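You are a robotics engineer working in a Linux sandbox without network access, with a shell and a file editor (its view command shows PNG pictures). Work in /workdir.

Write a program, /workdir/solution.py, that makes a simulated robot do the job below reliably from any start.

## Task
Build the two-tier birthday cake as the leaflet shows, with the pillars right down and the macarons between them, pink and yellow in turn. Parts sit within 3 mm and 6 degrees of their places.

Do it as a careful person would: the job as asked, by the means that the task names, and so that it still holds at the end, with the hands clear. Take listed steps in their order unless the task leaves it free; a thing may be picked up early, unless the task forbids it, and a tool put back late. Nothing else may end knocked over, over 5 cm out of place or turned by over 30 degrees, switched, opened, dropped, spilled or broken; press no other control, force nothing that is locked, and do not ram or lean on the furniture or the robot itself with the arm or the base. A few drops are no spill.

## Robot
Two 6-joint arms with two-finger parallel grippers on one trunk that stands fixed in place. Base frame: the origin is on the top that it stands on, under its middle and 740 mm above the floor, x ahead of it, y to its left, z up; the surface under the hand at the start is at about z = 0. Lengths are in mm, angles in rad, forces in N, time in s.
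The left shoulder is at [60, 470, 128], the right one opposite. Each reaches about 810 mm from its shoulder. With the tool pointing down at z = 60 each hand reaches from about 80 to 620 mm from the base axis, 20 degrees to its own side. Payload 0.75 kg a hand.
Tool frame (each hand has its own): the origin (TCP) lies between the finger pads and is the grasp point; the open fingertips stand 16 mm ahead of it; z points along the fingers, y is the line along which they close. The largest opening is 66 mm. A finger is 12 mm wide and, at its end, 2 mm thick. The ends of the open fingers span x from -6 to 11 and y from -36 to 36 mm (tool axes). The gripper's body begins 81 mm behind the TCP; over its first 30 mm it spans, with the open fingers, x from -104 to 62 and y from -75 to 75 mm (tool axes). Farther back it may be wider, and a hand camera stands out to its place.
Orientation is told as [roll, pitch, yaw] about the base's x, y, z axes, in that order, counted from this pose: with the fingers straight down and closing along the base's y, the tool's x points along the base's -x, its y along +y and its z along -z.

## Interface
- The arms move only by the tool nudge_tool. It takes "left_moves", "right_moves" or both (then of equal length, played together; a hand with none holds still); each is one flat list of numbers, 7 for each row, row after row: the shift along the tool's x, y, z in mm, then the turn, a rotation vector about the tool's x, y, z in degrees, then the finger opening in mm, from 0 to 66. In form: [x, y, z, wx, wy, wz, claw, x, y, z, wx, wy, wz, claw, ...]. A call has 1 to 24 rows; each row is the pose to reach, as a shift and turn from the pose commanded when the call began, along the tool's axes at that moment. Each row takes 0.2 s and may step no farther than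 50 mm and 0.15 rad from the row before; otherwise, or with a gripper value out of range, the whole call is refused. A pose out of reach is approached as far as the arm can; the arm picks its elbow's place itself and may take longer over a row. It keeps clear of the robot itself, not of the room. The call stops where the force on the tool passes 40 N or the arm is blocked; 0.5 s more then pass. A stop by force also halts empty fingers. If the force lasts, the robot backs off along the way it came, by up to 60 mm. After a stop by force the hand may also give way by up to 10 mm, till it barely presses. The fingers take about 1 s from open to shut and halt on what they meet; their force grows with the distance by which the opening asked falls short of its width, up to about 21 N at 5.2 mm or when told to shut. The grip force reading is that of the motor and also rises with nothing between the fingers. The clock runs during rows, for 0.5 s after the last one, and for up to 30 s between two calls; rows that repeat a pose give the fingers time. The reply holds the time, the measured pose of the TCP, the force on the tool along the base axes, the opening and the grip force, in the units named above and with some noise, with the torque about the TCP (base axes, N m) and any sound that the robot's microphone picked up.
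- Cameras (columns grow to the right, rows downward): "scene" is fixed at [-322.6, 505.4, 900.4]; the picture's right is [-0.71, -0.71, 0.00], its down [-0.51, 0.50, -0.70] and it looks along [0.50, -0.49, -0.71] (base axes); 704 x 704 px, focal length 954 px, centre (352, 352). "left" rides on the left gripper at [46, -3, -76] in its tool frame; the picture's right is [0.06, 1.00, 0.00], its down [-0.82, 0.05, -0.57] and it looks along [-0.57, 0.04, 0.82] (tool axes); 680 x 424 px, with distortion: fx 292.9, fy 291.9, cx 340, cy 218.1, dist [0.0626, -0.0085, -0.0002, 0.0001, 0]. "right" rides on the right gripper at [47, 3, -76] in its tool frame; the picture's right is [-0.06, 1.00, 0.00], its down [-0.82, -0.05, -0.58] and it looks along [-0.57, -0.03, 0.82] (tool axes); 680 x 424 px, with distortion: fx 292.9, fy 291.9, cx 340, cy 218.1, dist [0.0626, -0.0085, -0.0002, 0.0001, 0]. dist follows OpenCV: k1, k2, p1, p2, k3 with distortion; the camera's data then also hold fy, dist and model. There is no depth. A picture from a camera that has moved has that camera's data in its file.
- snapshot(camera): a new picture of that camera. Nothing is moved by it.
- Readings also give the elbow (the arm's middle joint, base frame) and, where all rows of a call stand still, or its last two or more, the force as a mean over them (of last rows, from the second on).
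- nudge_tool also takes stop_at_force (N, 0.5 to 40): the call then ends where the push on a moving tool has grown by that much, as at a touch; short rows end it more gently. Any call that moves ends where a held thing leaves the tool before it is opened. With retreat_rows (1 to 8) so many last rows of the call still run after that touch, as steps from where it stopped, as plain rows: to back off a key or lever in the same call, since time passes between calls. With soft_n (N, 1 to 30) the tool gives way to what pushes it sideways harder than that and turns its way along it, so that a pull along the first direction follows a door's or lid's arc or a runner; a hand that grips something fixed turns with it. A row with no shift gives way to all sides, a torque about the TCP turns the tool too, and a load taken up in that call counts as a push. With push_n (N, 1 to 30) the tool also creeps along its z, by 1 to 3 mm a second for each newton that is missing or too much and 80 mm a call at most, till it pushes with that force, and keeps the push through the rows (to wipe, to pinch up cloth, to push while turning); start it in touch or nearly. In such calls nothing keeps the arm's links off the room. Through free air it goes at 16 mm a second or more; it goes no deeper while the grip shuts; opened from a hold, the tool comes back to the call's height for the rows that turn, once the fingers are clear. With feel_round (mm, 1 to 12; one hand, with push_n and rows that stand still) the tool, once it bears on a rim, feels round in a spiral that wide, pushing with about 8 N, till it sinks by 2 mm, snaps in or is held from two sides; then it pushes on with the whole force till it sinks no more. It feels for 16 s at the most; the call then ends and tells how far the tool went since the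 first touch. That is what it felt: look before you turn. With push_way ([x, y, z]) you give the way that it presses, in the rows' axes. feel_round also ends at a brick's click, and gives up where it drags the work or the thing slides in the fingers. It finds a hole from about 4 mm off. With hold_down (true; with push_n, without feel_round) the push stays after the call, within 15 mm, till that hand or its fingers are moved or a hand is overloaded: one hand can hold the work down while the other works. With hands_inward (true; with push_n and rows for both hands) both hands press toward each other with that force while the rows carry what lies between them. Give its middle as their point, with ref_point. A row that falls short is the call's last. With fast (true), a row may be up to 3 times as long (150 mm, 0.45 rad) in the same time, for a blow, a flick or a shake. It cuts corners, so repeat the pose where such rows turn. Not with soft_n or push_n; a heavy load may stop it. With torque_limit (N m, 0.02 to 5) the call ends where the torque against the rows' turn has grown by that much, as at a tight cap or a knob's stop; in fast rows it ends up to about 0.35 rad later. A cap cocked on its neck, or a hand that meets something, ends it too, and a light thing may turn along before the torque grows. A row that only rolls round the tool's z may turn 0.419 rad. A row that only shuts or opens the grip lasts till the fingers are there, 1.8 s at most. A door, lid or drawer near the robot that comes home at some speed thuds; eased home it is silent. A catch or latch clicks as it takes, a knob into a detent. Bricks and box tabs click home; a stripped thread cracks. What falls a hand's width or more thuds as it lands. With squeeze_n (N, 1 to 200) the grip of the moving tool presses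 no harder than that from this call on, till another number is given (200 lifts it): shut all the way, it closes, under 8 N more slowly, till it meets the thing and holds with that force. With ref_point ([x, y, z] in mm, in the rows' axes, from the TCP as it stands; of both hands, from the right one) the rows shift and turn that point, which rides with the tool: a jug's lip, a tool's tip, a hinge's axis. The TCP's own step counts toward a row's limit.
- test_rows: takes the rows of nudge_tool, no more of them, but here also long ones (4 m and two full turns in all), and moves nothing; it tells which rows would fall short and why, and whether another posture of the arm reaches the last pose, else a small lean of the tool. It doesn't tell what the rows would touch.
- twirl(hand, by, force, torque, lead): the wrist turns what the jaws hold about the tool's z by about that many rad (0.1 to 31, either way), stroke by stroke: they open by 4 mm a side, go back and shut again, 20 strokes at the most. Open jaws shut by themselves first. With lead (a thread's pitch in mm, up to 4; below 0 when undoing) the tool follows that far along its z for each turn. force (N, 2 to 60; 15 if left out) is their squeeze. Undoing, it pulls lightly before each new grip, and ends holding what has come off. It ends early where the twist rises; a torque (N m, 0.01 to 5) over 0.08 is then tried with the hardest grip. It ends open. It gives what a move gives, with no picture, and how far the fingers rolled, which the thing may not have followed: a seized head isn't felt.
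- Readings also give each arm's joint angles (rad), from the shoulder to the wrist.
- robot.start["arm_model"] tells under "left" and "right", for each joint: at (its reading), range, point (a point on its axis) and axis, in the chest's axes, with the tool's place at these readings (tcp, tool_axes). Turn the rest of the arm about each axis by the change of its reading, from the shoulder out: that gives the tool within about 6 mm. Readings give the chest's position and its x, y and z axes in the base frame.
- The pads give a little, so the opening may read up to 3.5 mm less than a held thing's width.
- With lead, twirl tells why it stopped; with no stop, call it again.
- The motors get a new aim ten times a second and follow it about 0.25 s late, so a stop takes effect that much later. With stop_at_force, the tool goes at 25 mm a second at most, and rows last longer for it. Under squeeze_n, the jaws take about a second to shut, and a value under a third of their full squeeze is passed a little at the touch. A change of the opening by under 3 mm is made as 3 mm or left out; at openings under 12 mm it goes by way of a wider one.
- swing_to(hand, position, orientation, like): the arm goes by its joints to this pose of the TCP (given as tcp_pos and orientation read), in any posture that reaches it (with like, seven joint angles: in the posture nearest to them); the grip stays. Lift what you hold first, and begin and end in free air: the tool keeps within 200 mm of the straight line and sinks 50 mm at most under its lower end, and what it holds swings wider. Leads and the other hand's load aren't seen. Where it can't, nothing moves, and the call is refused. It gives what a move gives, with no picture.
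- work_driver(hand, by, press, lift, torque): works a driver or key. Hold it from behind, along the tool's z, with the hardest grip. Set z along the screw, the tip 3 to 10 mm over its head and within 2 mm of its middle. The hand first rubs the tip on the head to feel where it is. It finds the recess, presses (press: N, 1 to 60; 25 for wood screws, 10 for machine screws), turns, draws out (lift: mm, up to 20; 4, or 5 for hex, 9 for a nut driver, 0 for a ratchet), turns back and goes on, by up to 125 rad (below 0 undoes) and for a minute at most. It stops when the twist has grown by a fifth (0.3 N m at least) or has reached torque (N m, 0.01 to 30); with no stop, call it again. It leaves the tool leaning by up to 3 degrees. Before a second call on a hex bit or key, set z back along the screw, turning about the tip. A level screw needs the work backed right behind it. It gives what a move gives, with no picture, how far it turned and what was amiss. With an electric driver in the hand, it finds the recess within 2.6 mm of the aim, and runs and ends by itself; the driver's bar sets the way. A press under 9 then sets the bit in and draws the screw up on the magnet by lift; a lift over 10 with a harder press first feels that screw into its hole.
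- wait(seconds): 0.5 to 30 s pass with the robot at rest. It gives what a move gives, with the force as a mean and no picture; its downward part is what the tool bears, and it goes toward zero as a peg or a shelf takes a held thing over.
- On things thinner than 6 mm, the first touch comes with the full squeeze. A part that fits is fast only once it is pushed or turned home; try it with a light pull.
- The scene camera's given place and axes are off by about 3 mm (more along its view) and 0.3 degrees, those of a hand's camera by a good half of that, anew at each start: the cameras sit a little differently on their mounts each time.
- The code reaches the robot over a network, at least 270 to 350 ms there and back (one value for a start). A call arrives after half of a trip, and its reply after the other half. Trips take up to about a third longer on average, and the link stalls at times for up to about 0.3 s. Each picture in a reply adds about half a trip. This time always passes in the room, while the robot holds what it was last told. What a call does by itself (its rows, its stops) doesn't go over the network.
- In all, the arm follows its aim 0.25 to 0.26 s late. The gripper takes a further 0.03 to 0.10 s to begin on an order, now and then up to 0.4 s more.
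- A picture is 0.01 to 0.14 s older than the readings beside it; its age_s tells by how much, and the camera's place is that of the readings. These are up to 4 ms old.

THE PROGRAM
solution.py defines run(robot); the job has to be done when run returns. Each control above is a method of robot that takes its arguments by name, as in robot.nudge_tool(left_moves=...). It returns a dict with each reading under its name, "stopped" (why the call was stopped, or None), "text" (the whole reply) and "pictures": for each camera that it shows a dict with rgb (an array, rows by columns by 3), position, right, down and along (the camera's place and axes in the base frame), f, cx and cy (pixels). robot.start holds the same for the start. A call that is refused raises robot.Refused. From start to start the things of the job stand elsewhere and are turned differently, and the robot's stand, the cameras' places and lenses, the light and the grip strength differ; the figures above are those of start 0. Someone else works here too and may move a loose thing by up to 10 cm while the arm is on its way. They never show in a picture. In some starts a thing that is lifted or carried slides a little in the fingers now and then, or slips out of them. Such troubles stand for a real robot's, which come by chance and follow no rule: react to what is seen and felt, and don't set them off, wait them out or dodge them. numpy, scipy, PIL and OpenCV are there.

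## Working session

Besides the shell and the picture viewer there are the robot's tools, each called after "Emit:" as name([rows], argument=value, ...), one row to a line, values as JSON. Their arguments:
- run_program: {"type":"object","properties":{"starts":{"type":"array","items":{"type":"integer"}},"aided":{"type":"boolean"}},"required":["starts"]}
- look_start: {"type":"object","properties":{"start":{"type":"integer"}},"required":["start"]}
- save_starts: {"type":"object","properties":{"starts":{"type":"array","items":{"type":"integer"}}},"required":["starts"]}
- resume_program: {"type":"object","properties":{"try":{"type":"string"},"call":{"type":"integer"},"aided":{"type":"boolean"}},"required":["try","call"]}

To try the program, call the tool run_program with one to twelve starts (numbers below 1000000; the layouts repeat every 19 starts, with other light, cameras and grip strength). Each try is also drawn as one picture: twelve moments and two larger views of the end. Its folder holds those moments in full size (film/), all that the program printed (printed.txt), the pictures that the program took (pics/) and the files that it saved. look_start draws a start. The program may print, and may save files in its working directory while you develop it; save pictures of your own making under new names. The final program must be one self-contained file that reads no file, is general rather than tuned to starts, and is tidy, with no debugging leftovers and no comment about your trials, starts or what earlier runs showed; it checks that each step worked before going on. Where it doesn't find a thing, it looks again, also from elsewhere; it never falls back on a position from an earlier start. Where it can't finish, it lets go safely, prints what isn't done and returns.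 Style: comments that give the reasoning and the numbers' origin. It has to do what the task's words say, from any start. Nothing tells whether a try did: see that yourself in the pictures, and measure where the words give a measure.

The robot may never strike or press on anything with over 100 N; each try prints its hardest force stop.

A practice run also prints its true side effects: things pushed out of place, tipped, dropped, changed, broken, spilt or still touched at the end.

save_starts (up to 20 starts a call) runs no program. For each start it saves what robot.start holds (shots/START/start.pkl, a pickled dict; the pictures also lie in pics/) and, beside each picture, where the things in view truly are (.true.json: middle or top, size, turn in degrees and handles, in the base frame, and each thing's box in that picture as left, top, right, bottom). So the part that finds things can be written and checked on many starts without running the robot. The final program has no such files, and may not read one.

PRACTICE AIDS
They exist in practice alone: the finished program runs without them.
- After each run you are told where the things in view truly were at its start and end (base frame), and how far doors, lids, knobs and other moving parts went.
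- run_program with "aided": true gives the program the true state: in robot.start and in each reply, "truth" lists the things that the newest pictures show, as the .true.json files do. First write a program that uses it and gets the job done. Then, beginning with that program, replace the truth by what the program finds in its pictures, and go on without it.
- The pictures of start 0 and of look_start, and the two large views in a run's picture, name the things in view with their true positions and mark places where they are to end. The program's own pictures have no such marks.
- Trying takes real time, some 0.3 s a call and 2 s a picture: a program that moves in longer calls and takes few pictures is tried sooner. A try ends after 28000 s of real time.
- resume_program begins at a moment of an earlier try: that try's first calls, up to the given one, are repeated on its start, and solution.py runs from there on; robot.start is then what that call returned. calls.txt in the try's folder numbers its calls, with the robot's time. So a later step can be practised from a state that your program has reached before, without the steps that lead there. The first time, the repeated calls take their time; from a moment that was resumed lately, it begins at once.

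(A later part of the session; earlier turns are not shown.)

```bash
cd /workdir && cat src/70_skills.py
```

```text
# ------------------------------------------------------------------------------------------------
# Handling
# ------------------------------------------------------------------------------------------------

# How far a part may sit from where it was gripped (mm and rad, in the tool's axes), and from where it
# was seen to have slipped to. The pads centre it in y.
AS_GRIPPED = np.array([0.6, 0.5, 0.6, 0.01, 0.01, 0.01])
AS_SLIPPED = np.array([2.5, 0.6, 2.5, 0.02, 0.06, 0.02])
WIDE_VIEW = (290, 340, 400)      # from this far a camera has all of a cake in its picture
NEAR_VIEW = (150, 190, 240, 300)
# N of squeeze. Cake and macarons dent from 7 N on, and the limit is passed by a newton or two.
SQUEEZES = {TIER: 5.0, **dict.fromkeys(MACARONS.values(), 4.0), **dict.fromkeys(RODS, 200.0)}
LEAST_GAP = 0.35        # of a held part's width; pads and soft parts give, and the opening is read at the tips
CARRIED_SQUASH = 0.19   # the tier is this much lower while it hangs in the fingers, and springs back
# Guesses at how a part has slipped: its slide (mm), its swing (rad), and the odds of that.
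SLIPS = ((0, 0, 0.85), (10, 0, 0.85), *((slide, swing, 0.7) for slide in (0, 10) for swing in (-0.3, 0.3)))
MOST_DROOP = 12.5       # degrees; to make up for more, the hand would have to reach into the macarons


def in_hand(arm, local, spread):
    """Expects the held part at this pose in the tool's frame, but for a slide on the pads and a turn about them."""
    thing = arm.held
    thing.put(arm.tool @ local, arm, thing.error.value[6])
    thing.doubt(spread + np.eye(6)[3] * 0.05 * (thing.shape is TIER), arm.tool[:3, :3], apply(inverse(local), PAD))
    # It sinks most easily along itself, and the star can roll about its stick.
    thing.error.cov[2, 2] += 1.0
    thing.error.cov[5, 5] += 0.04 ** 2 * (thing.shape is STAR)
    return thing


def mismatch(thing, frame, seat):
    """How far a part's pose is from its seat: its middle sideways and upward in mm, and its turn in degrees."""
    offset, middle = inverse(seat) @ frame, UP * thing.shape.long / 2
    shift = apply(offset, middle) - middle
    twist = wrap(np.degrees(bearing(offset[:3, 0])), thing.shape.spin) if thing.shape.spin > 15 else 0
    return length(shift[:2]), shift[2], np.hypot(np.degrees(np.arccos(min(offset[2, 2], 1))), twist)


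def seat_on(base, seat):
    """A seat's pose in the base frame; it sinks with its base's squash."""
    return shifted(base.frame() @ seat, -UP * base.error.value[6] * (TIER_TOP - 8))


class Handler(Finder):
    """Takes parts and sets them down, looking at each step."""

    lift = None       # the tool's poses with which the tier was last lifted

    def choose_pick(self, things, seat, least=-np.inf, gone=()):
        """The part, the arm and the tool's pose that serve best to fill a seat, if their score is over `least`."""
        shape = things[0].shape
        grips = sorted(grips_of(shape), key=lambda grip: -firmness(shape, grip))
        room, rooms = self.room([*things, *gone]), {thing: self.room([thing, *gone]) for thing in things}
        found = (least, None)
        near, far = sorted(self.arms, key=lambda arm: length(arm.shoulder - things[0].place))
        for (arm, detour), grip in itertools.product(((near, 0), (far, 2)), grips):
            merit = firmness(shape, grip) - detour
            if found[0] < ENOUGH_GAP - 1.5 + merit:
                setting = best_setting(arm, room, shape, seat, grip)[0]
                for thing in things if setting + merit > found[0] else ():
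                    picking, tool = best_pick(arm, rooms[thing], thing, grip)
                    found = best([found, (min(setting, picking) + merit, (thing, arm, tool))])
        return found if found[1] else NONE

    def watch(self, arm, tools, targets, distances):
        """Posts the other hand's camera where it sees the targets from across this hand's own view.

        This hand will go through these poses meanwhile; the first is the one to be seen best.
        Returns the arms whose cameras see the work.
        """
        helper, targets = self.other(arm), np.atleast_2d(targets)
        busy = [arm.solve(tool, arm.angles) for tool in tools]
        own = heading(bearing(targets.mean(axis=0) - apply(tools[0], arm.camera[:3, 3])))
        helper.opening = WIDE_OPEN
        if self.post(helper, targets, lambda sight: 2 * abs(np.cross(sight, own)[2]) - 2 * abs(sight[2] + 0.6), distances, busy):
            return [arm, helper]
        dbg('   NO HELPER')
        return [arm]

    # Taking and letting go

    def close_in(self, arm, thing, grip, ways, eyes):
        """Brings the open fingers around a part, with a look at it from each of these ways back."""
        for way in ways:
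            self.move(arm, backed(taking(thing, grip), way))
            on_top(thing, 3.0, 0.03 * (thing.shape is TIER or is_lying(thing.frame())))
            views = [self.look(eye) for eye in eyes]
            dbg('      close', record(self, views, [thing]))
            if best_agreement(self.measure(views, [thing]), thing) < BORNE_OUT:
                self.move(arm, backed(arm.tool, max(STAND_OFF - way, 1)))
                raise Trouble(f"the {thing.shape.name} is not where it was")
        tool = taking(thing, grip)
        self.move(arm, tool, step=8.0)
        miss = self.settle(arm, tool, PAD, sideways=1.2, upright=1.5, tries=4)
        dbg('   around', miss, self.robot.near(thing))
        if length(miss) > 3.5:
            self.move(arm, backed(tool, STAND_OFF))
            raise Trouble(f"the fingers do not get around the {thing.shape.name}")

    def holds(self, arm, shape):
        return LEAST_GAP * shape.width < arm.read_gap < shape.width + 4

    def shut_on(self, arm, thing):
        opening = arm.opening
        self.grip(arm, 0, squeeze_n=SQUEEZES[thing.shape])
        if not self.holds(arm, thing.shape):
            dbg('   shut at', arm.read_gap)
            self.grip(arm, opening)
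            self.move(arm, backed(arm.tool, STAND_OFF), step=12.0)
            raise Trouble(f"the fingers did not get the {thing.shape.name}")
        # The pads have pushed it to their middle.
        local = inverse(arm.tool) @ thing.frame()
        aside = apply(local, apply(inverse(local), PAD) * UP)[1]
        thing.put(arm.tool @ shifted(local, [0, -aside, 0]), arm)
        arm.held, arm.hold = thing, (thing.local, AS_GRIPPED)

    def let_go(self, arm, holder=None):
        """Opens the fingers and draws them back; the part stays with its new holder."""
        thing, arm.held = arm.held, None
        if thing.holder is arm:
            thing.put(thing.frame(), holder)
        self.grip(arm, thing.shape.width + PLAY)
        self.move(arm, backed(arm.tool, OFF_THE_PLATE if thing.shape is TIER else STAND_OFF), step=12.0)

    def note_slip(self, arm, views):
        """Tries whether the part fits the pictures clearly better at a clearly different spot in the fingers."""
        def trial(local, spread, reaches):
            tally = self.match(views, [in_hand(arm, local, spread)], reaches)
            for view in views:
                view.error.value = view.arm.bias.copy()
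            count = sum(borne_out.sum() for _, borne_out in tally.values())
            return agreement(tally, thing), agreement(tally, thing) * np.sqrt(count)

        thing, (was, spread) = arm.held, arm.hold
        hinge, down = np.eye(3)[0 if thing.shape is TIER else 1], -arm.tool[2, :3] * [1, 0, 1]
        share, score = trial(was, spread, (8, 4, 2))
        found, points = (score, arm.hold), thing_balls(thing.shape)[:, :3]
        sights = np.array([unit(point - arm.camera[:3, 3]) for point in apply(was, points)])
        for slide, swing, odds in SLIPS:
            if share < (0.6 if swing else 0.85):
                guess = pose(PAD + slide * down, turn(hinge * swing)) @ pose(-PAD) @ was
                seen, score = trial(guess, 2 * AS_SLIPPED, (24, 12, 4, 2))
                # A change along the line of sight hardly shows, and is too easily imagined.
                if np.linalg.norm(np.cross(apply(thing.local, points) - apply(was, points), sights), axis=1).mean() > 2.0:
                    share, found = max(share, seen), best([found, (odds * score, (thing.local, AS_SLIPPED))])
        dbg('      hyp', 'SLIPPED' * (found[1] is not arm.hold), '%.2f' % share)
        arm.hold = found[1]

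    def gauge(self, arm, eyes, others=()):
        """Measures how a part sits in the fingers, along with other things that are in view."""
        thing, views = arm.held, [self.look(eye) for eye in eyes]
        if not self.holds(arm, thing.shape):
            raise Trouble(f"the {thing.shape.name} has slipped out")
        dbg('      gauge', record(self, views, [thing, *others]), (was := arm.hold[0]) is None or '')
        self.note_slip(arm, views)
        tally = self.measure(views, [in_hand(arm, *arm.hold), *others])
        if thing.shape is TIER:       # it keeps sinking a little
            arm.hold = (thing.local, AS_SLIPPED)
        dbg('      slip', apply(inverse(was) @ thing.local, apply(inverse(was), PAD)) - apply(inverse(was), PAD), np.degrees(turn_of(inverse(was) @ thing.local)), 'gap', arm.read_gap)
        if best_agreement(tally, thing) < 0.3:
            raise Trouble(f"the {thing.shape.name} is not to be seen in the fingers")
        return tally

    def pick(self, arm, thing, tool):
        shape, grip = thing.shape, inverse(thing.frame()) @ tool
        self.rest(self.other(arm))
        # The fingers open as wide as leaves them no less room outside than inside.
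        room = self.room([thing])
        arm.opening = shape.width + max((18, 14, PLAY), key=lambda play: min(
            play / 2, room.gap(moved(raised(tool), hand_balls(shape.width + play))) + 1))
        self.travel(arm, backed(tool, LOOK_OFF))
        self.close_in(arm, thing, grip, (LOOK_OFF, STAND_OFF, 14.0), [arm])
        rise = 12 if is_lying(thing.frame()) or not shape.spike else shape.spike + 14
        self.shut_on(arm, thing)
        if not self.move(arm, shifted(arm.tool, UP * rise), step=10.0):
            raise Trouble(f"the {shape.name} did not come up")
        self.gauge(arm, [arm])

    def pick_tier(self, seat):
        tier = self.tier
        if tier not in self.things or self.cake not in self.things:
            raise Trouble("a cake is not to be seen")
        room = self.room([tier])
        choices = [(best_carrying(arm, room, tier.frame(), seat), arm) for arm in self.arms]
        (_, grip), arm = max(choices, key=lambda choice: choice[0][0] - 0.005 * length(choice[1].shoulder - tier.place))
        if grip is None:
            raise Trouble("neither hand can bring the top tier to its place")
        dbg('PICK tier', arm.side, _, np.degrees(bearing((tier.frame() @ grip)[:3, 2])), grip[2, 1], 'call', self.robot.n, self.robot.t)
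        lift = lifting(tier.frame() @ grip)
        self.rest(self.other(arm))
        arm.opening = OPEN_FOR_PLATE
        self.travel(arm, backed(lift[0], 70))
        eyes = self.watch(arm, [lift[0], lift[-1]], tier.place + UP * 52, WIDE_VIEW)
        self.close_in(arm, tier, inverse(tier.frame()) @ lift[0], (70, 30), eyes)
        self.lift = lift = lifting(tier.frame() @ grip)
        self.shut_on(arm, tier)
        # The grip tightens only slowly as the weight comes on it, so the lift is slow and has a pause.
        # The rolling rim can be mistaken for a slip, which stops a call; the gauge below tells.
        for stages in (lift[1:3], lift[3:]):
            for _ in range(3):
                if self.move(arm, *[tool for tool in stages if tool[2, 3] > arm.tool[2, 3] or tool is stages[-1]], step=3.0):
                    break
            self.take(self.robot.wait(seconds=1.5))
        arm.hold = (inverse(grip), AS_SLIPPED)
        tier.put(arm.tool @ inverse(grip), arm, CARRIED_SQUASH)
        self.gauge(arm, eyes)
        droop = np.degrees(np.arccos(min(tier.frame()[2, 2], 1)))
        dbg('   held droop %.1f squash %.3f' % (droop, tier.error.value[6]), self.robot.near(tier))
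        if droop > MOST_DROOP:
            self.put_back(arm)
            raise Trouble("the top tier hung too far down")
        return arm

    def put_back(self, arm):
        """Undoes the tier's lift. The fingers open half way down, for rolling back would wring the plate."""
        stand, lift = shifted(self.riser.frame(), UP * RISER_TOP), self.lift
        self.move(arm, *level_way(arm.tool, lift[-1]), step=10.0)
        self.move(arm, *lift[-2:1:-1], step=4.0)
        arm.held = None
        self.tier.put(stand)
        self.grip(arm, 21)
        self.move(arm, *lift[1::-1], step=4.0)
        self.grip(arm, OPEN_FOR_PLATE)
        self.move(arm, backed(arm.tool, 70), step=8.0)

    # Setting down

    def lay_aside(self, arm):
        """Lowers a part onto a free spot of the work top, so that it does not fall when let go."""
        if arm.keeps_level:
            return self.put_back(arm)
        thing, side = arm.held, np.sign(arm.shoulder[1])
        room, found, balls = self.room(), NONE, thing_balls(thing.shape)
        for x, y, spin in itertools.product(range(120, 421, 30), range(80, 411, 30), range(-180, 180, 45)):
            tool = pose([x, side * y, 0], about_z(np.radians(spin)) @ arm.tool[:3, :3])
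            lowest = moved(tool, np.vstack([moved(thing.local, balls), hand_balls(thing.shape.width + PLAY)]))
            tool = shifted(tool, UP * (1 - (lowest[:, 2] - lowest[:, 3]).min()))
            around = room.distances(apply(tool @ thing.local, balls[:, :3])).min()
            if min(around, 110) > found[0]:
                fits = ease(arm, room, [(raised(tool), 40), (shifted(tool, 50 * UP), 40), (backed(tool, STAND_OFF), 40)])
                found = best([found, (min(around, 110) + fits - ENOUGH_GAP, tool)])
        if found is NONE:
            raise Trouble(f"there is no place to lay the {thing.shape.name} aside")
        self.travel(arm, shifted(found[1], 50 * UP))
        self.move(arm, found[1], step=5.0)
        self.let_go(arm)

    def set_down(self, arm, base, seat):
        """Puts the held part into its seat, which is a pose in the frame of the base."""
        thing = arm.held
        shape = thing.shape
        if shape is TIER:
            frame = nearest(spun(shape, seat_on(base, seat)), thing.frame())
        else:
            frame = best_setting(arm, self.room(), shape, seat_on(base, seat), inverse(thing.local))[1]
        seat = seat @ inverse(seat_on(base, seat)) @ frame

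        def tool_at(rise):
            return shifted(seat_on(base, seat), UP * rise) @ inverse(thing.local)

        def miss():
            # The rods that are in the base help to tell where it is. They themselves stay as they were measured.
            marks = [rod.doubt([0.7, 0.7, 0.3, 0.01, 0.01, 0]) for rod in self.riders(base) if rod.shape in RODS]
            tally = self.gauge(arm, eyes, [on_top(base, 2.0, 0.005), *marks])
            for rod in marks:
                rod.error.value[:] = 0
            if best_agreement(tally, base) < BORNE_OUT:
                raise Trouble(f"the {base.shape.name} is not where it was")
            dbg('   miss', np.round(mismatch(thing, thing.frame(), seat_on(base, seat)), 2), 'agree %.2f %.2f' % (agreement(tally, thing), agreement(tally, base)), self.robot.near(thing))
            return mismatch(thing, thing.frame(), seat_on(base, seat))

        if shape is TIER:
            self.rest(self.other(arm), priority=False)
            if not self.move(arm, *level_way(arm.tool, tool_at(shape.spike + HOVER)), step=10.0):
                raise Trouble(f"the {arm.side} arm was held up on its way")
        else:
            self.travel(arm, tool_at(shape.spike + HOVER))
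        rim = apply(frame, UP * shape.spike)
        if shape in RODS:
            targets = rim + np.outer([2, 7, 12], UP)
        else:
            targets = rim + (ring(60, 25, 8) if shape is TIER else ring(18, 12, 12))
        tools = [tool_at(shape.spike + 3), tool_at(0), backed(tool_at(0), STAND_OFF)]
        eyes = self.watch(arm, tools, targets, WIDE_VIEW if shape is TIER else NEAR_VIEW)
        miss()
        # Each small move ends a little differently, so what is not good enough is tried again.
        for attempt in range(8):
            over = tool_at(shape.spike + (3.5 if shape.spike else 2.5))
            self.move(arm, over, step=6.0)
            self.settle(arm, over, thing.local[:3, 3], tries=3)
            sideways, rise, angle = miss()
            tip = length((thing.place - seat_on(base, seat)[:3, 3])[:2]) if shape.spike else sideways
            if tip > 0.9 + 0.15 * attempt or angle > 2.0 + 0.2 * attempt:
                continue
            # The cake is never pressed: parts are let go just over their seat, and settle by their weight.
            if self.lower(arm, tool_at) if shape.spike else rise < 4.5:
                if shape is not TIER or miss()[1] < 3.5:
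                    break
        else:
            raise Trouble(f"the {shape.name} could not be aimed at its place")
        self.let_go(arm, base)
        thing.put(nearest(spun(shape, seat_on(base, seat)), base.frame()), base, 0.02 * (shape is TIER))
        self.check_seats([self.look(eye) for eye in eyes], base, [thing])

    def lower(self, arm, tool_at):
        """Goes down in stages. The arm is soft, so it lags where the part is held up; then it goes back."""
        spike = arm.held.shape.spike
        for rise in np.linspace(spike - 5, 1.0, int(spike / 20) + 2):
            free = self.move(arm, tool_at(rise), step=4.0)
            dbg('   lowered %.1f' % rise, arm.tool[:3, 3] - tool_at(rise)[:3, 3], arm.force, self.robot.near(arm.held))
            if not free or arm.tool[2, 3] - tool_at(rise)[2, 3] > 4.0:
                self.move(arm, tool_at(spike + 6), step=5.0)
                return False
        return True

    def check_seats(self, views, base, things):
        """Measures how parts sit in their base. One that is not there is no longer known."""
        for thing in things:
            thing.doubt([2, 2, 2, 0.04, 0.04, 0.06 * (thing.shape.spin > 15)], pivot=UP * thing.shape.spike)
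        dbg('      check', record(self, views, [on_top(base, 1.5, 0.005), *things]))
        tally = self.measure(views, [on_top(base, 1.5, 0.005), *things])
        for thing in things:
            dbg('   seated', thing.shape.name, thing.local[:3, 3], np.degrees(turn_of(thing.local)), 'squash %.3f' % thing.error.value[6], 'agree %.2f %.2f' % (agreement(tally, thing), agreement(tally, base)), self.robot.near(thing))
            if best_agreement(tally, thing, BORNE_OUT) < 0.3:
                raise Trouble(f"a {thing.shape.name} is not where it was put")
```

```bash
cd /workdir && cat src/80_job.py; cat dev/h.py; cat dev/full.py
```

```text
# ------------------------------------------------------------------------------------------------
# The job
# ------------------------------------------------------------------------------------------------

SETBACKS = 14
STOPOVER = 5.0        # mm of clearance that it is worth to set a part down twice
# A part may be 3 mm and 6 degrees off. At first only two thirds of that is let pass, since the
# measuring errs too; a part that has been set more than once has to pass with more.
LEEWAYS = (0.66, 0.66, 0.8, 0.9, 1.0)


class Step:
    """One part of the leaflet's steps: what goes where on which cake."""

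    def __init__(self, shape, base, place, spin=0.0):
        self.shape, self.base, self.seat = shape, base, pose(place - UP * shape.spike, about_z(spin))
        self.part, self.tries = None, 0

    @property
    def done(self):
        if self.part is None or self.part.holder is not self.base:
            return False
        sideways, rise, angle = mismatch(self.part, self.part.frame(), seat_on(self.base, self.seat))
        leeway = LEEWAYS[min(self.tries, len(LEEWAYS) - 1)]
        # A part in a hole, or on the pillars, can only be right or far off; a macaron can lie anywhere.
        if self.shape.spike:
            return max(sideways, rise) < 5 and angle < 6 * max(leeway, self.shape is not STAR)
        return sideways < 3 * leeway and rise < 5 and angle < 6


class Builder(Handler):
    def __init__(self, robot):
        super().__init__(robot)
        self.steps, self.step = [], None
        self.setbacks = []       # the step at which each of them came

    def read_leaflet(self):
        """Pillars, macarons, top tier, star, candles. Of like parts the far ones go first, while the way is free."""
        def far_first(places, arm):
            return sorted(places, key=lambda place: -length(apply(self.cake.frame(), place) - arm.shoulder))

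        steps = [Step(PILLAR, self.cake, hole) for hole in far_first(PILLAR_HOLES, self.left)]
        for place in far_first(ring(MACARON_RING, CAKE_TOP, 4), self.right):
            steps.append(Step(MACARONS["pink" if abs(place[1]) > 1 else "yellow"], self.cake, place))
        steps.append(Step(TIER, self.cake, UP * (CAKE_TOP - PILLAR.spike + PILLAR.long + TIER.spike)))
        steps.append(Step(STAR, self.tier, STAR_HOLE, np.pi / 2))
        return steps + [Step(CANDLE, self.tier, CANDLE_HOLES[k]) for k in (0, 3, 1, 2)]

    def next_step(self):
        """The first that is not done. What is under the top tier is out of reach once that is on."""
        if any(arm.held for arm in self.arms):
            return self.step
        steps = [step for step in self.steps if step.base is self.tier or self.tier.holder is not self.cake]
        return next((step for step in steps if not step.done and step.tries <= len(LEEWAYS)), None)

    def stopovers(self, step):
        """Where a part can wait for another grip: the star turned in its hole, other parts in a free seat."""
        if step.shape is STAR:
            return [step.seat @ pose(axes=about_z(spin)) for spin in np.radians([90, 60, 120, 30, 150])]
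        return [other.seat for other in self.steps if other.shape is step.shape and other is not step and not other.done]

    def plan(self, step):
        """The part, the arm, the tool's pose and the seat to go to: its own, or a stopover if that is much easier."""
        placed = [other.part for other in self.steps if other.done]
        parts = [thing for thing in self.things if thing.shape is step.shape and thing not in placed]
        if not parts or step.base not in self.things:
            raise Trouble(f"a {step.shape.name} or its place is not to be seen")
        # A part that is on the cake but not in its place would be in the way.
        parts = [part for part in parts if part.holder is step.base] or parts
        score, choice = self.choose_pick(parts, seat_on(step.base, step.seat))
        found = (score, choice and (*choice, step.seat))
        for seat in self.stopovers(step):
            if found[0] < ENOUGH_GAP - 2 - STOPOVER:
                waiting = Thing(step.shape, seat_on(step.base, seat), step.base)
                onward = self.choose_pick([waiting], seat_on(step.base, step.seat), found[0] + STOPOVER, parts)[0]
                score, choice = self.choose_pick(parts, waiting.frame(), found[0] + STOPOVER) if onward > NONE[0] else NONE
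                found = best([found, (min(score, onward) - STOPOVER, choice and (*choice, seat))])
        if found[1] is None:
            raise Trouble(f"neither hand can bring a {step.shape.name} to its place")
        dbg('   choice %.1f' % found[0], 'STOPOVER' * (found[1][3] is not step.seat))
        return found[1]

    def do(self, step):
        arm, seat = next((arm for arm in self.arms if arm.held), None), step.seat
        if arm is None and step.shape is TIER:
            arm = self.pick_tier(seat_on(step.base, seat))
        elif arm is None:
            thing, arm, tool, seat = self.plan(step)
            dbg('PICK', thing.shape.name, arm.side, gname(inverse(thing.frame()) @ tool), 'call', self.robot.n, self.robot.t)
            self.pick(arm, thing, tool)
        if step.shape is not TIER:
            seats = (seat for seat in [seat, step.seat] + self.stopovers(step)
                     if best_setting(arm, self.room(), step.shape, seat_on(step.base, seat), inverse(arm.held.local)) is not NONE)
            seat = next(seats, None)
        if seat is None:
            self.lay_aside(arm)
            raise Trouble(f"the {step.shape.name} cannot be set down as it is held")
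        for other in self.steps:
            other.part = arm.held if other is step else None if other.part is arm.held else other.part
        self.set_down(arm, step.base, seat)
        step.tries += 1
        self.left.shunned, self.right.shunned = [], []

    def inspect(self, base):
        parts = [step.part for step in self.steps if step.base is base]
        top = base.place + UP * (CAKE_TOP + 60 if base is self.cake else TIER_TOP + 100)
        self.check_seats(self.circle(top, ((-0.8, 0.6), (0.8, 0.6)), (190, 240, 290)), base, [part for part in parts if part])

    def work(self):
        """Does the steps in their order, with a look at all that is done before the top tier and at the end."""
        inspected = False
        while True:
            self.step = step = self.next_step()
            dbg('=== STEP', step and self.steps.index(step), 'call', self.robot.n, 't', self.robot.t, keep(self))
            if not inspected and (step is None or step.shape is TIER and self.tier.holder is None):
                self.inspect(self.tier if step is None else self.cake)
                inspected = True
            elif step is None:
                return
            else:
                self.do(step)
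                inspected = False

    def recover(self):
        """After a setback: feels what the hands still hold, and looks at everything anew."""
        self.take(self.robot.wait(seconds=0.5))
        for arm in self.arms:
            if arm.held and arm.read_gap < LEAST_GAP * arm.held.shape.width:
                self.things.remove(arm.held)
                arm.held.put(NOWHERE)
                arm.held = None
        for arm in self.arms:
            if arm.held and self.setbacks.count(self.step) > 2:
                self.lay_aside(arm)
            if not arm.held:
                self.rest(arm)
                arm.opening = WIDE_OPEN
        self.take_stock(self.survey())

    def build(self):
        while len(self.setbacks) < SETBACKS:
            try:
                if self.steps:
                    self.recover()
                else:
                    for arm in self.arms:
                        self.anchor(arm)
                    for arm in self.arms:
                        self.rest(arm)
                    self.get_bearings()
                    self.steps = self.read_leaflet()
                return self.work()
            except (Trouble, self.robot.Refused) as trouble:
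                print(f"Setback: {trouble}")
                dbg('!!! SETBACK', trouble, 'call', self.robot.n, 't', self.robot.t)
                self.setbacks.append(self.step)
                for arm in self.arms:
                    arm.shunned.append(arm.tool)

    def leave(self):
        """Lets go of what is still held, takes the hands away and tells what is not done."""
        for arm in self.arms:
            try:
                if arm.held:
                    self.lay_aside(arm)
                self.rest(arm)
            except (Trouble, self.robot.Refused) as trouble:
                print(f"The {arm.side} hand is not clear: {trouble}")
        undone = [step.shape.name for step in self.steps if not step.done] if self.steps else ["everything"]
        print("Not done: " + ", ".join(undone) if undone else "The cake is built.")


def run(robot):
    builder = Builder(robot)
    builder.build()
    builder.leave()
# ---- dev harness ----
import pickle, time, traceback, os, re
COUNT={'white cake pillar':4,'red candle':4,'pink macaron':2,'yellow macaron':2}
PICS={}
np.set_printoptions(suppress=True,linewidth=220,precision=2)
def dbg(*a):
    with open('dbg.txt','a') as f: print(*a,file=f)
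class Spy:
    """wraps robot: keeps all replies and truth"""
    def __init__(s,r): s.r=r; s.start=r.start; s.Refused=r.Refused; s.truth={}; s.all={}; s.hands={}; s.seen={}; s.log=[]; s.t=0; s.note(r.start); s.n=0
    def note(s,o):
        names={t['name'] for t in o.get('truth',[])}
        for n in names:
            new=[t for t in o['truth'] if t['name']==n]
            for t in new:
                old=s.all.setdefault(n,[]); c=np.array(t['centre'],float)
                near=min([length(c-u) for u in old] or [0])
                hands=min([length(c-h) for h in s.hands.values()] or [999])
                if near>3 and hands>75 and (len(old)>=COUNT.get(n,1)): dbg('   ~~MOVED',n,c,'by %.0f'%near,'call',getattr(s,'n',0))
                if near>3 or not old: old.append(c)
            s.truth[n]=new
        for k in ('left','right'):
            if k+'_tcp_pos' in o: s.hands[k]=np.array(o[k+'_tcp_pos'])
        for l in o.get('text','').split('\n'):
            if l and not l.startswith(('time_s','left_','right_','chest','truth')):
                key=re.sub(r'[-\d.]+','#',l)[:60]
                if s.seen.get(key,0)<3: dbg('   ~~TEXT',getattr(s,'n',0),l[:300])
                s.seen[key]=s.seen.get(key,0)+1
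        s.t=o.get('time_s',s.t)
    def near(s,thing):
        nm={'pillar':'white cake pillar','candle':'red candle','star':'gold star topper','top tier':'small white cake'}.get(thing.shape.name,thing.shape.name)
        T=s.truth.get(nm)
        if not T: return ''
        c=apply(thing.frame(),[0,0,getattr(thing.shape,'long',38 if nm[0]=='s' else 21)/2]); t=min(T,key=lambda t:length(np.array(t['centre'])-c))
        return 'TRUE %s tilt %s yaw %s est-true %s'%(t['centre'],t['tilt'],t['yaw'],np.round(c-t['centre'],1))
    def __getattr__(s,n):
        f=getattr(s.r,n)
        def g(**k):
            o=f(**k); s.note(o); s.n+=1; s.last=o
            if n=='snapshot':
                rgb=o['pictures'][k['camera']]['rgb']; nm='p%04d.png'%s.n; cv2.imwrite(nm,rgb[...,::-1],[16,1]); PICS[id(rgb)]=(nm,rgb)
                while len(PICS)>40: PICS.pop(next(iter(PICS)))
            return o
        return g
def eye(arm,target,dist,yaw,lean,pixel=(340,130)):
    ax=tool_axes(yaw,lean); cam=arm.camera
    ray=cam[:3,:3]@unit([(pixel[0]-340)/292,(pixel[1]-218)/292,1])
    return pose(np.array(target)-ax@(cam[:3,3]+ray*dist),ax)
def rep(B,arm,goal,tag):
    T=arm.tool
    dbg('%-10s %s t%.1f miss'%(tag,arm.side[0],B.robot.t),T[:3,3]-goal[:3,3],np.degrees(turn_of(T[:3,:3]@goal[:3,:3].T)),'dq',(arm.angles-arm.solve(goal,arm.angles))*1e3,'q',arm.angles,'F',arm.force,'gap',arm.gap)
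def table_gain(view):
    px=view.raw[:130].reshape(-1,3).astype(float)
    return px
def dump(obj,name):
    class P(pickle.Pickler):
        def persistent_id(s,o):
            if isinstance(o,type) and globals().get(o.__name__) is o and o.__module__==Unknown.__module__: return o.__name__
            if isinstance(o,Spy): return 'None'
            if isinstance(o,np.ndarray) and id(o) in PICS: return 'pic:'+PICS[id(o)][0]
            if isinstance(o,np.ndarray) and o.dtype==np.float32 and o.ndim==3 and o.shape[0]==424: return 'None'
            if isinstance(o,np.ndarray) and o.dtype==np.uint8 and o.shape==(424,680): return ('mask',cv2.imencode('.png',o)[1].tobytes())
            if isinstance(o,Shape) and SHAPES.get(o.name) is o: return 'shape:'+o.name
            if type(o).__name__=='Robot': return 'None'
    with open(name,'wb') as f: P(f).dump(obj)
def load(name):
    class U(pickle.Unpickler):
        def persistent_load(s,n):
            if isinstance(n,tuple): return cv2.imdecode(np.frombuffer(n[1],np.uint8),0)
            if n.startswith('pic:'): return cv2.imread(os.path.dirname(name)+'/'+n[4:])[...,::-1].copy()
            return SHAPES.get(n[6:]) if n.startswith("shape:") else globals().get(n)
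    with open(name,'rb') as f: return U(f).load()

SHAPES={s.name:s for s in [*globals().values(),*MACARONS.values()] if isinstance(s,Shape)}
LOG=[]
_fit=fit
_measure=Scene.measure
def _logged(S,views,things,*a,**k):
    ta=_measure(S,views,things,*a,**k)
    try:
        ims=[]; room=Room(list(dict.fromkeys(S.things+things)))
        for v in views if SAVE_FITS else []:
            im=np.clip(v.rgb,0,255).astype(np.uint8)[...,::-1].copy(); im=cv2.resize(im,None,fx=1.5,fy=1.5,interpolation=cv2.INTER_CUBIC)
            for t in things:
                fr=t.drawn(views); pts,nr,num=outline(v,t.pieces,fr)
                if len(pts): ok=room.in_sight(v.camera[:3,3],apply(fr,pts),t); pts,nr,num=pts[ok],nr[ok],num[ok]
                if not len(pts): continue
                px=v.project(apply(fr,pts)); e,g=seek_edges(v,px,nr,np.array([t.pieces[n][0] for n in num]),2)
                for p,q,ok in zip(px,e,g): cv2.circle(im,tuple(int(u) for u in np.round((p+.5)*1.5-.5)),1,(0,255,0) if ok and np.linalg.norm(p-q)<1.3 else (0,0,255),-1)
            cs,_=cv2.findContours(cv2.resize(v.blocked,im.shape[1::-1],interpolation=cv2.INTER_NEAREST),cv2.RETR_LIST,cv2.CHAIN_APPROX_SIMPLE); cv2.drawContours(im,cs,-1,(255,255,0),1)
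            ims.append(im)
        if ims:
            LOG.append(0); cv2.imwrite('fit%03d.jpg'%len(LOG),np.hstack(ims),[1,80]); dbg('      fit%03d'%len(LOG),' '.join('%s %.2f'%(t.shape.name,agreement(ta,t)) for t in things))
    except Exception: dbg(traceback.format_exc())
    return ta
Scene.measure=_logged
SAVE_FITS=True
T0=time.time()
def keep(S):
    dump(S,'st%03d.pkl'%S.robot.n); return 'real %.0f cpu %.0f'%(time.time()-T0,time.process_time())

RECS=[]
def record(S,views,things):
    RECS.append(0); nm='rec%03d.pkl'%len(RECS); dump((S,views,things,dict(S.robot.truth)),nm); return nm

def gname(g):
    p=apply(g,PAD); h=g[:2,1]
    return 'h%.0f/%.0f%s'%(p[2],np.degrees(np.arctan2(-g[2,0],-g[2,2])),'s' if abs(h[0])>.9 else '')
SETBACKS=4
def run(robot):
    R=Spy(robot); S=Builder(R)
    try: S.build(); S.leave()
    except Exception: dbg(traceback.format_exc()); print(traceback.format_exc()[-500:])
    dbg('END call',R.n,'t',R.t,keep(S))
```

```bash
cd /workdir && grep -v '~~MOVED' runs/035_start70/dbg.txt | awk '/=== STEP 10/{f=1} f{print} /=== STEP 11/{exit}' | grep -v 'cand \[\|test ' | cut -c1-220 | head -120; cat dev/fits.py
```

```text
=== STEP 10 call 383 t 719.5 real 932 cpu 106
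   choice 7.9 
PICK candle left h43/58 call 383 719.5
      close rec076.pkl
      fit075 candle 0.61
      close rec077.pkl
      fit076 candle 0.54
      close rec078.pkl
      fit077 candle 0.47
   around [-0.19  0.15 -0.47] TRUE [495.0, 287.0, 45.0] tilt 0 yaw -107.0 est-true [ 1.4 -7.9 -0.5]
      gauge rec079.pkl 
      hyp  0.53
      fit078 candle 0.55
      slip [ 0.12 -0.16 -1.48] [ 0.32 -0.26 -0.02] gap 6.7
      gauge rec080.pkl 
      hyp  0.34
      fit079 candle 0.38 top tier 0.88 star 0.89
      slip [ 0.36 -0.06 -1.57] [-0.09 -0.34  0.03] gap 6.3
   miss [ 1.   32.78  0.31] agree 0.38 0.88 TRUE [355.0, -25.0, 222.0] tilt 1 yaw -117.0 est-true [-1.9 -6.5 -3. ]
      gauge rec081.pkl 
      hyp  0.35
      fit080 candle 0.31 top tier 0.88 star 0.89
      slip [-1.17  0.1  -2.15] [-0.    0.54  0.01] gap 6.3
   miss [ 2.95 24.98  1.04] agree 0.31 0.88 TRUE [353.0, -25.0, 215.0] tilt 1 yaw -117.0 est-true [-2.6 -8.5 -3.8]
      gauge rec082.pkl 
      hyp  0.32
      fit081 candle 0.30 top tier 0.88 star 0.88
      slip [-1.62  0.16 -2.62] [-0.04  0.45  0.02] gap 6.3
   miss [ 0.51 26.78  0.15] agree 0.30 0.88 TRUE [357.0, -22.0, 218.0] tilt 1 yaw -117.0 est-true [-4.  -8.7 -5. ]
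   lowered 17.0 [1.12 0.55 0.38] [ 4.5 -4.2  1.1] TRUE [357.0, -21.0, 209.0] tilt 0 yaw -117.0 est-true [-3.2 -9.6 -5.4]
   lowered 9.0 [0.21 0.53 5.5 ] [ 4.7 -4.3  2.3] TRUE [356.0, -22.0, 206.0] tilt 0 yaw -117.0 est-true [-3.1 -8.7 -5.3]
      gauge rec083.pkl 
      hyp  0.45
      fit082 candle 0.31 top tier 0.88 star 0.88
      slip [-0.71 -0.21 -2.1 ] [-0.25  0.23  0.  ] gap 6.3
   miss [ 3.17 24.4   0.14] agree 0.31 0.88 TRUE [357.0, -21.0, 215.0] tilt 0 yaw -117.0 est-true [-2.4 -8.1 -4.4]
      gauge rec084.pkl 
      hyp  0.34
      fit083 candle 0.29 top tier 0.88 star 0.88
      slip [-0.55 -0.22 -2.12] [-0.32  0.2  -0.  ] gap 6.3
!!! SETBACK the candle is not to be seen in the fingers call 426 t 793.2
=== STEP 10 call 451 t 849.0 real 1065 cpu 123
      gauge rec085.pkl 
      hyp  0.42
      fit084 candle 0.41 top tier 0.84 star 0.95
      slip [ 0.18 -0.84 -1.65] [-0.62 -0.1   0.  ] gap 6.3
   miss [ 0.71 38.25  0.6 ] agree 0.41 0.84 TRUE [350.0, -22.0, 228.0] tilt 1 yaw -87.0 est-true [ 3.2 -9.3 -3.6]
      gauge rec086.pkl 
      hyp  0.35
      fit085 candle 0.34 top tier 0.86 star 0.97
      slip [ 0.38 -0.86 -1.47] [-0.62 -0.16 -0.  ] gap 6.3
   miss [ 0.67 26.36  0.16] agree 0.34 0.86 TRUE [349.0, -23.0, 215.0] tilt 0 yaw -87.0 est-true [ 2.9 -8.8 -2.5]
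   lowered 17.0 [-0.01  0.12  1.39] [ 0.3 -0.9  2. ] TRUE [350.0, -23.0, 207.0] tilt 1 yaw -87.0 est-true [ 2.6 -8.8 -2.4]
   lowered 9.0 [-0.65  0.45  3.51] [0.2 0.3 4.6] TRUE [349.0, -22.0, 201.0] tilt 1 yaw -87.0 est-true [ 3.  -9.6 -2.3]
   lowered 1.0 [ 0.2  -0.94  8.07] [0.2 0.7 7.8] TRUE [350.0, -24.0, 198.0] tilt 1 yaw -87.0 est-true [ 2.9 -9.1 -2.7]
      gauge rec087.pkl 
      hyp  0.34
      fit086 candle 0.31 top tier 0.87 star 0.94
      slip [ 0.26 -0.84 -1.58] [-0.64 -0.12 -0.  ] gap 6.3
   miss [ 0.69 24.76  0.14] agree 0.31 0.87 TRUE [350.0, -22.0, 213.0] tilt 1 yaw -87.0 est-true [  1.9 -10.   -2.1]
   lowered 17.0 [1.67 1.39 2.  ] [ 0.  -1.6  1.7] TRUE [351.0, -21.0, 208.0] tilt 1 yaw -87.0 est-true [ 3.3 -9.4 -2.8]
   lowered 9.0 [0.9  0.52 5.6 ] [ 1.1 -0.2  4.1] TRUE [350.0, -22.0, 203.0] tilt 1 yaw -87.0 est-true [ 3.4 -9.4 -2.2]
      gauge rec088.pkl 
      hyp SLIPPED 0.56
      fit087 candle 0.54 top tier 0.87 star 0.95
      slip [ 6.11 -1.76  0.91] [ -3.9  -10.9   -0.24] gap 6.3
   miss [ 7.1  28.12 11.1 ] agree 0.54 0.87 TRUE [350.0, -22.0, 214.0] tilt 0 yaw -87.0 est-true [ 3.3 -3.   0.3]
      gauge rec089.pkl 
      hyp  0.58
      fit088 candle 0.58 top tier 0.85 star 0.98
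      slip [-0.28 -0.09  0.01] [ 0.52  0.35 -0.09] gap 6.3
   miss [ 0.44 24.18  1.21] agree 0.58 0.85 TRUE [348.0, -29.0, 210.0] tilt 11 yaw -86.0 est-true [ 4.2 -3.4  0.4]
   lowered 17.0 [ 0.01 -0.01  3.62] [-0.3 -0.6  2.2] TRUE [348.0, -29.0, 206.0] tilt 12 yaw -86.0 est-true [ 4.5 -3.2  0.8]
   lowered 9.0 [-0.49  0.1   6.21] [-0.1  1.6  4.7] TRUE [348.0, -29.0, 201.0] tilt 13 yaw -86.0 est-true [ 4.  -3.2  0.4]
      gauge rec090.pkl 
      hyp  0.58
      fit089 candle 0.59 top tier 0.83 star 0.98
      slip [-0.31 -0.    0.18] [ 0.39  1.   -0.06] gap 6.3
   miss [ 0.27 25.71  0.59] agree 0.59 0.83 TRUE [349.0, -29.0, 212.0] tilt 12 yaw -86.0 est-true [ 3.5 -3.  -0.1]
   lowered 17.0 [-1.39  0.95  3.15] [ 0.5 -0.2  2.4] TRUE [347.0, -29.0, 206.0] tilt 12 yaw -86.0 est-true [ 4.2 -2.4  0.3]
   lowered 9.0 [ 0.12 -1.06  5.7 ] [0.2 0.3 4.8] TRUE [348.0, -31.0, 200.0] tilt 12 yaw -85.0 est-true [ 4.6 -2.5  0.9]
      gauge rec091.pkl 
      hyp  0.60
      fit090 candle 0.59 top tier 0.83 star 0.97
      slip [-0.39 -0.05 -0.01] [ 0.31  0.06 -0.08] gap 6.3
   miss [ 0.56 25.64  0.93] agree 0.59 0.83 TRUE [348.0, -29.0, 211.0] tilt 11 yaw -86.0 est-true [ 4.1 -2.9  0.8]
   lowered 17.0 [ 0.41 -0.65  2.68] [-1.5 -0.6  3.5] TRUE [349.0, -30.0, 205.0] tilt 13 yaw -86.0 est-true [ 4.1 -2.9  0.9]
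   lowered 9.0 [ 0.44 -0.12  4.72] [-0.2  0.1  5.3] TRUE [349.0, -29.0, 200.0] tilt 13 yaw -85.0 est-true [ 4.1 -3.4 -0.1]
      gauge rec092.pkl 
      hyp  0.59
      fit091 candle 0.61 top tier 0.82 star 0.96
      slip [ 0.44 -0.13  0.15] [ 0.21  0.76 -0.08] gap 6.3
   miss [ 1.08 26.54  0.6 ] agree 0.61 0.82 TRUE [348.0, -29.0, 212.0] tilt 12 yaw -86.0 est-true [ 4.5 -2.1  0.7]
   lowered 17.0 [-0.57  0.31  1.99] [-0.4  0.   3.5] TRUE [348.0, -30.0, 205.0] tilt 12 yaw -85.0 est-true [ 4.2 -1.9  0.2]
   lowered 9.0 [-0.34 -0.69  5.03] [0.3 0.2 5.7] TRUE [348.0, -30.0, 199.0] tilt 12 yaw -85.0 est-true [ 4.4 -3.   1.2]
      gauge rec093.pkl 
      hyp  0.60
      fit092 candle 0.60 top tier 0.83 star 0.98
      slip [ 0.2 -0.1  0.1] [ 0.05  0.41 -0.03] gap 6.3
   miss [ 1.06 25.01  0.48] agree 0.60 0.83 TRUE [348.0, -30.0, 211.0] tilt 11 yaw -85.0 est-true [ 4.4 -3.   0.2]
   lowered 17.0 [-0.64 -0.44  1.96] [-0.4 -0.8  2.2] TRUE [348.0, -30.0, 205.0] tilt 12 yaw -85.0 est-true [ 4.  -2.6  0.1]
   lowered 9.0 [ 0.31 -1.05  4.6 ] [-0.4  1.2  5.7] TRUE [349.0, -30.0, 199.0] tilt 12 yaw -85.0 est-true [ 4.  -3.2  0.8]
!!! SETBACK the candle could not be aimed at its place call 505 t 938.0
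=== STEP 10 call 531 t 998.0 real 1278 cpu 152
      gauge rec094.pkl 
      hyp  0.62
      fit093 candle 0.64 top tier 0.94 star 0.82
      slip [ 1.59 -0.64  1.17] [ 2.36  8.07 -0.12] gap 5.9
   miss [ 1.68 33.67  7.93] agree 0.64 0.94 TRUE [351.0, -30.0, 219.0] tilt 11 yaw -115.0 est-true [ 3.7 -1.5  0.9]
      gauge rec095.pkl 
      hyp  0.66
      fit094 candle 0.64 top tier 0.92 star 0.81
      slip [ 0.88 -0.46  1.07] [ 2.25  7.09 -0.25] gap 5.9
   miss [ 1.06 25.41  1.12] agree 0.64 0.92 TRUE [349.0, -30.0, 211.0] tilt 3 yaw -115.0 est-true [ 3.3 -2.6  0.6]
   lowered 17.0 [ 0.24  1.12 -3.3 ] [-1.2 -0.1 -0.6] TRUE [350.0, -28.0, 199.0] tilt 4 yaw -115.0 est-true [ 3.2 -2.6  0.9]
   lowered 9.0 [ 0.52 -0.68 -2.58] [ 4.1 -3.9  1.3] TRUE [350.0, -30.0, 192.0] tilt 4 yaw -114.0 est-true [ 3.5 -2.5  0.6]
   lowered 1.0 [-0.4  -0.36  0.26] [-0.9  0.6  1.6] TRUE [349.0, -30.0, 187.0] tilt 5 yaw -115.0 est-true [ 3.6 -2.2  0.4]
      check rec096.pkl
      fit095 top tier 0.93 candle 0.86
   seated candle [29.61 -0.08 25.11] [-0.34 -0.04  0.  ] squash -0.000 agree 0.86 0.93 TRUE [348.0, -31.0, 186.0] tilt 0 yaw -114.0 est-true [ 4.7 -0.4  0.9]
import sys,glob,cv2,numpy as np
# fits.py RUN cols scale n1 n2 ...
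d=glob.glob('/workdir/runs/%s*'%sys.argv[1])[0]; cols=int(sys.argv[2]); sc=float(sys.argv[3]); ims=[]
for n in sys.argv[4:]:
    im=cv2.imread(d+'/fit%03d.jpg'%int(n))
    for k in range(im.shape[1]//1020):
        p=cv2.resize(im[:,k*1020:(k+1)*1020],None,fx=sc,fy=sc,interpolation=cv2.INTER_AREA); cv2.putText(p,n,(5,20),0,.7,(0,255,255),2); ims.append(p)
H,W=ims[0].shape[:2]; rows=-(-len(ims)//cols); M=np.zeros((H*rows,W*cols,3),np.uint8)
for k,i in enumerate(ims): M[k//cols*H:k//cols*H+H,k%cols*W:k%cols*W+W]=i
cv2.imwrite('/workdir/v/a.jpg',M,[1,90])
```

```bash
cd /workdir && python3 dev/fits.py 035_start70 2 0.9 75 76 77 78
```

```text
(no output)
```

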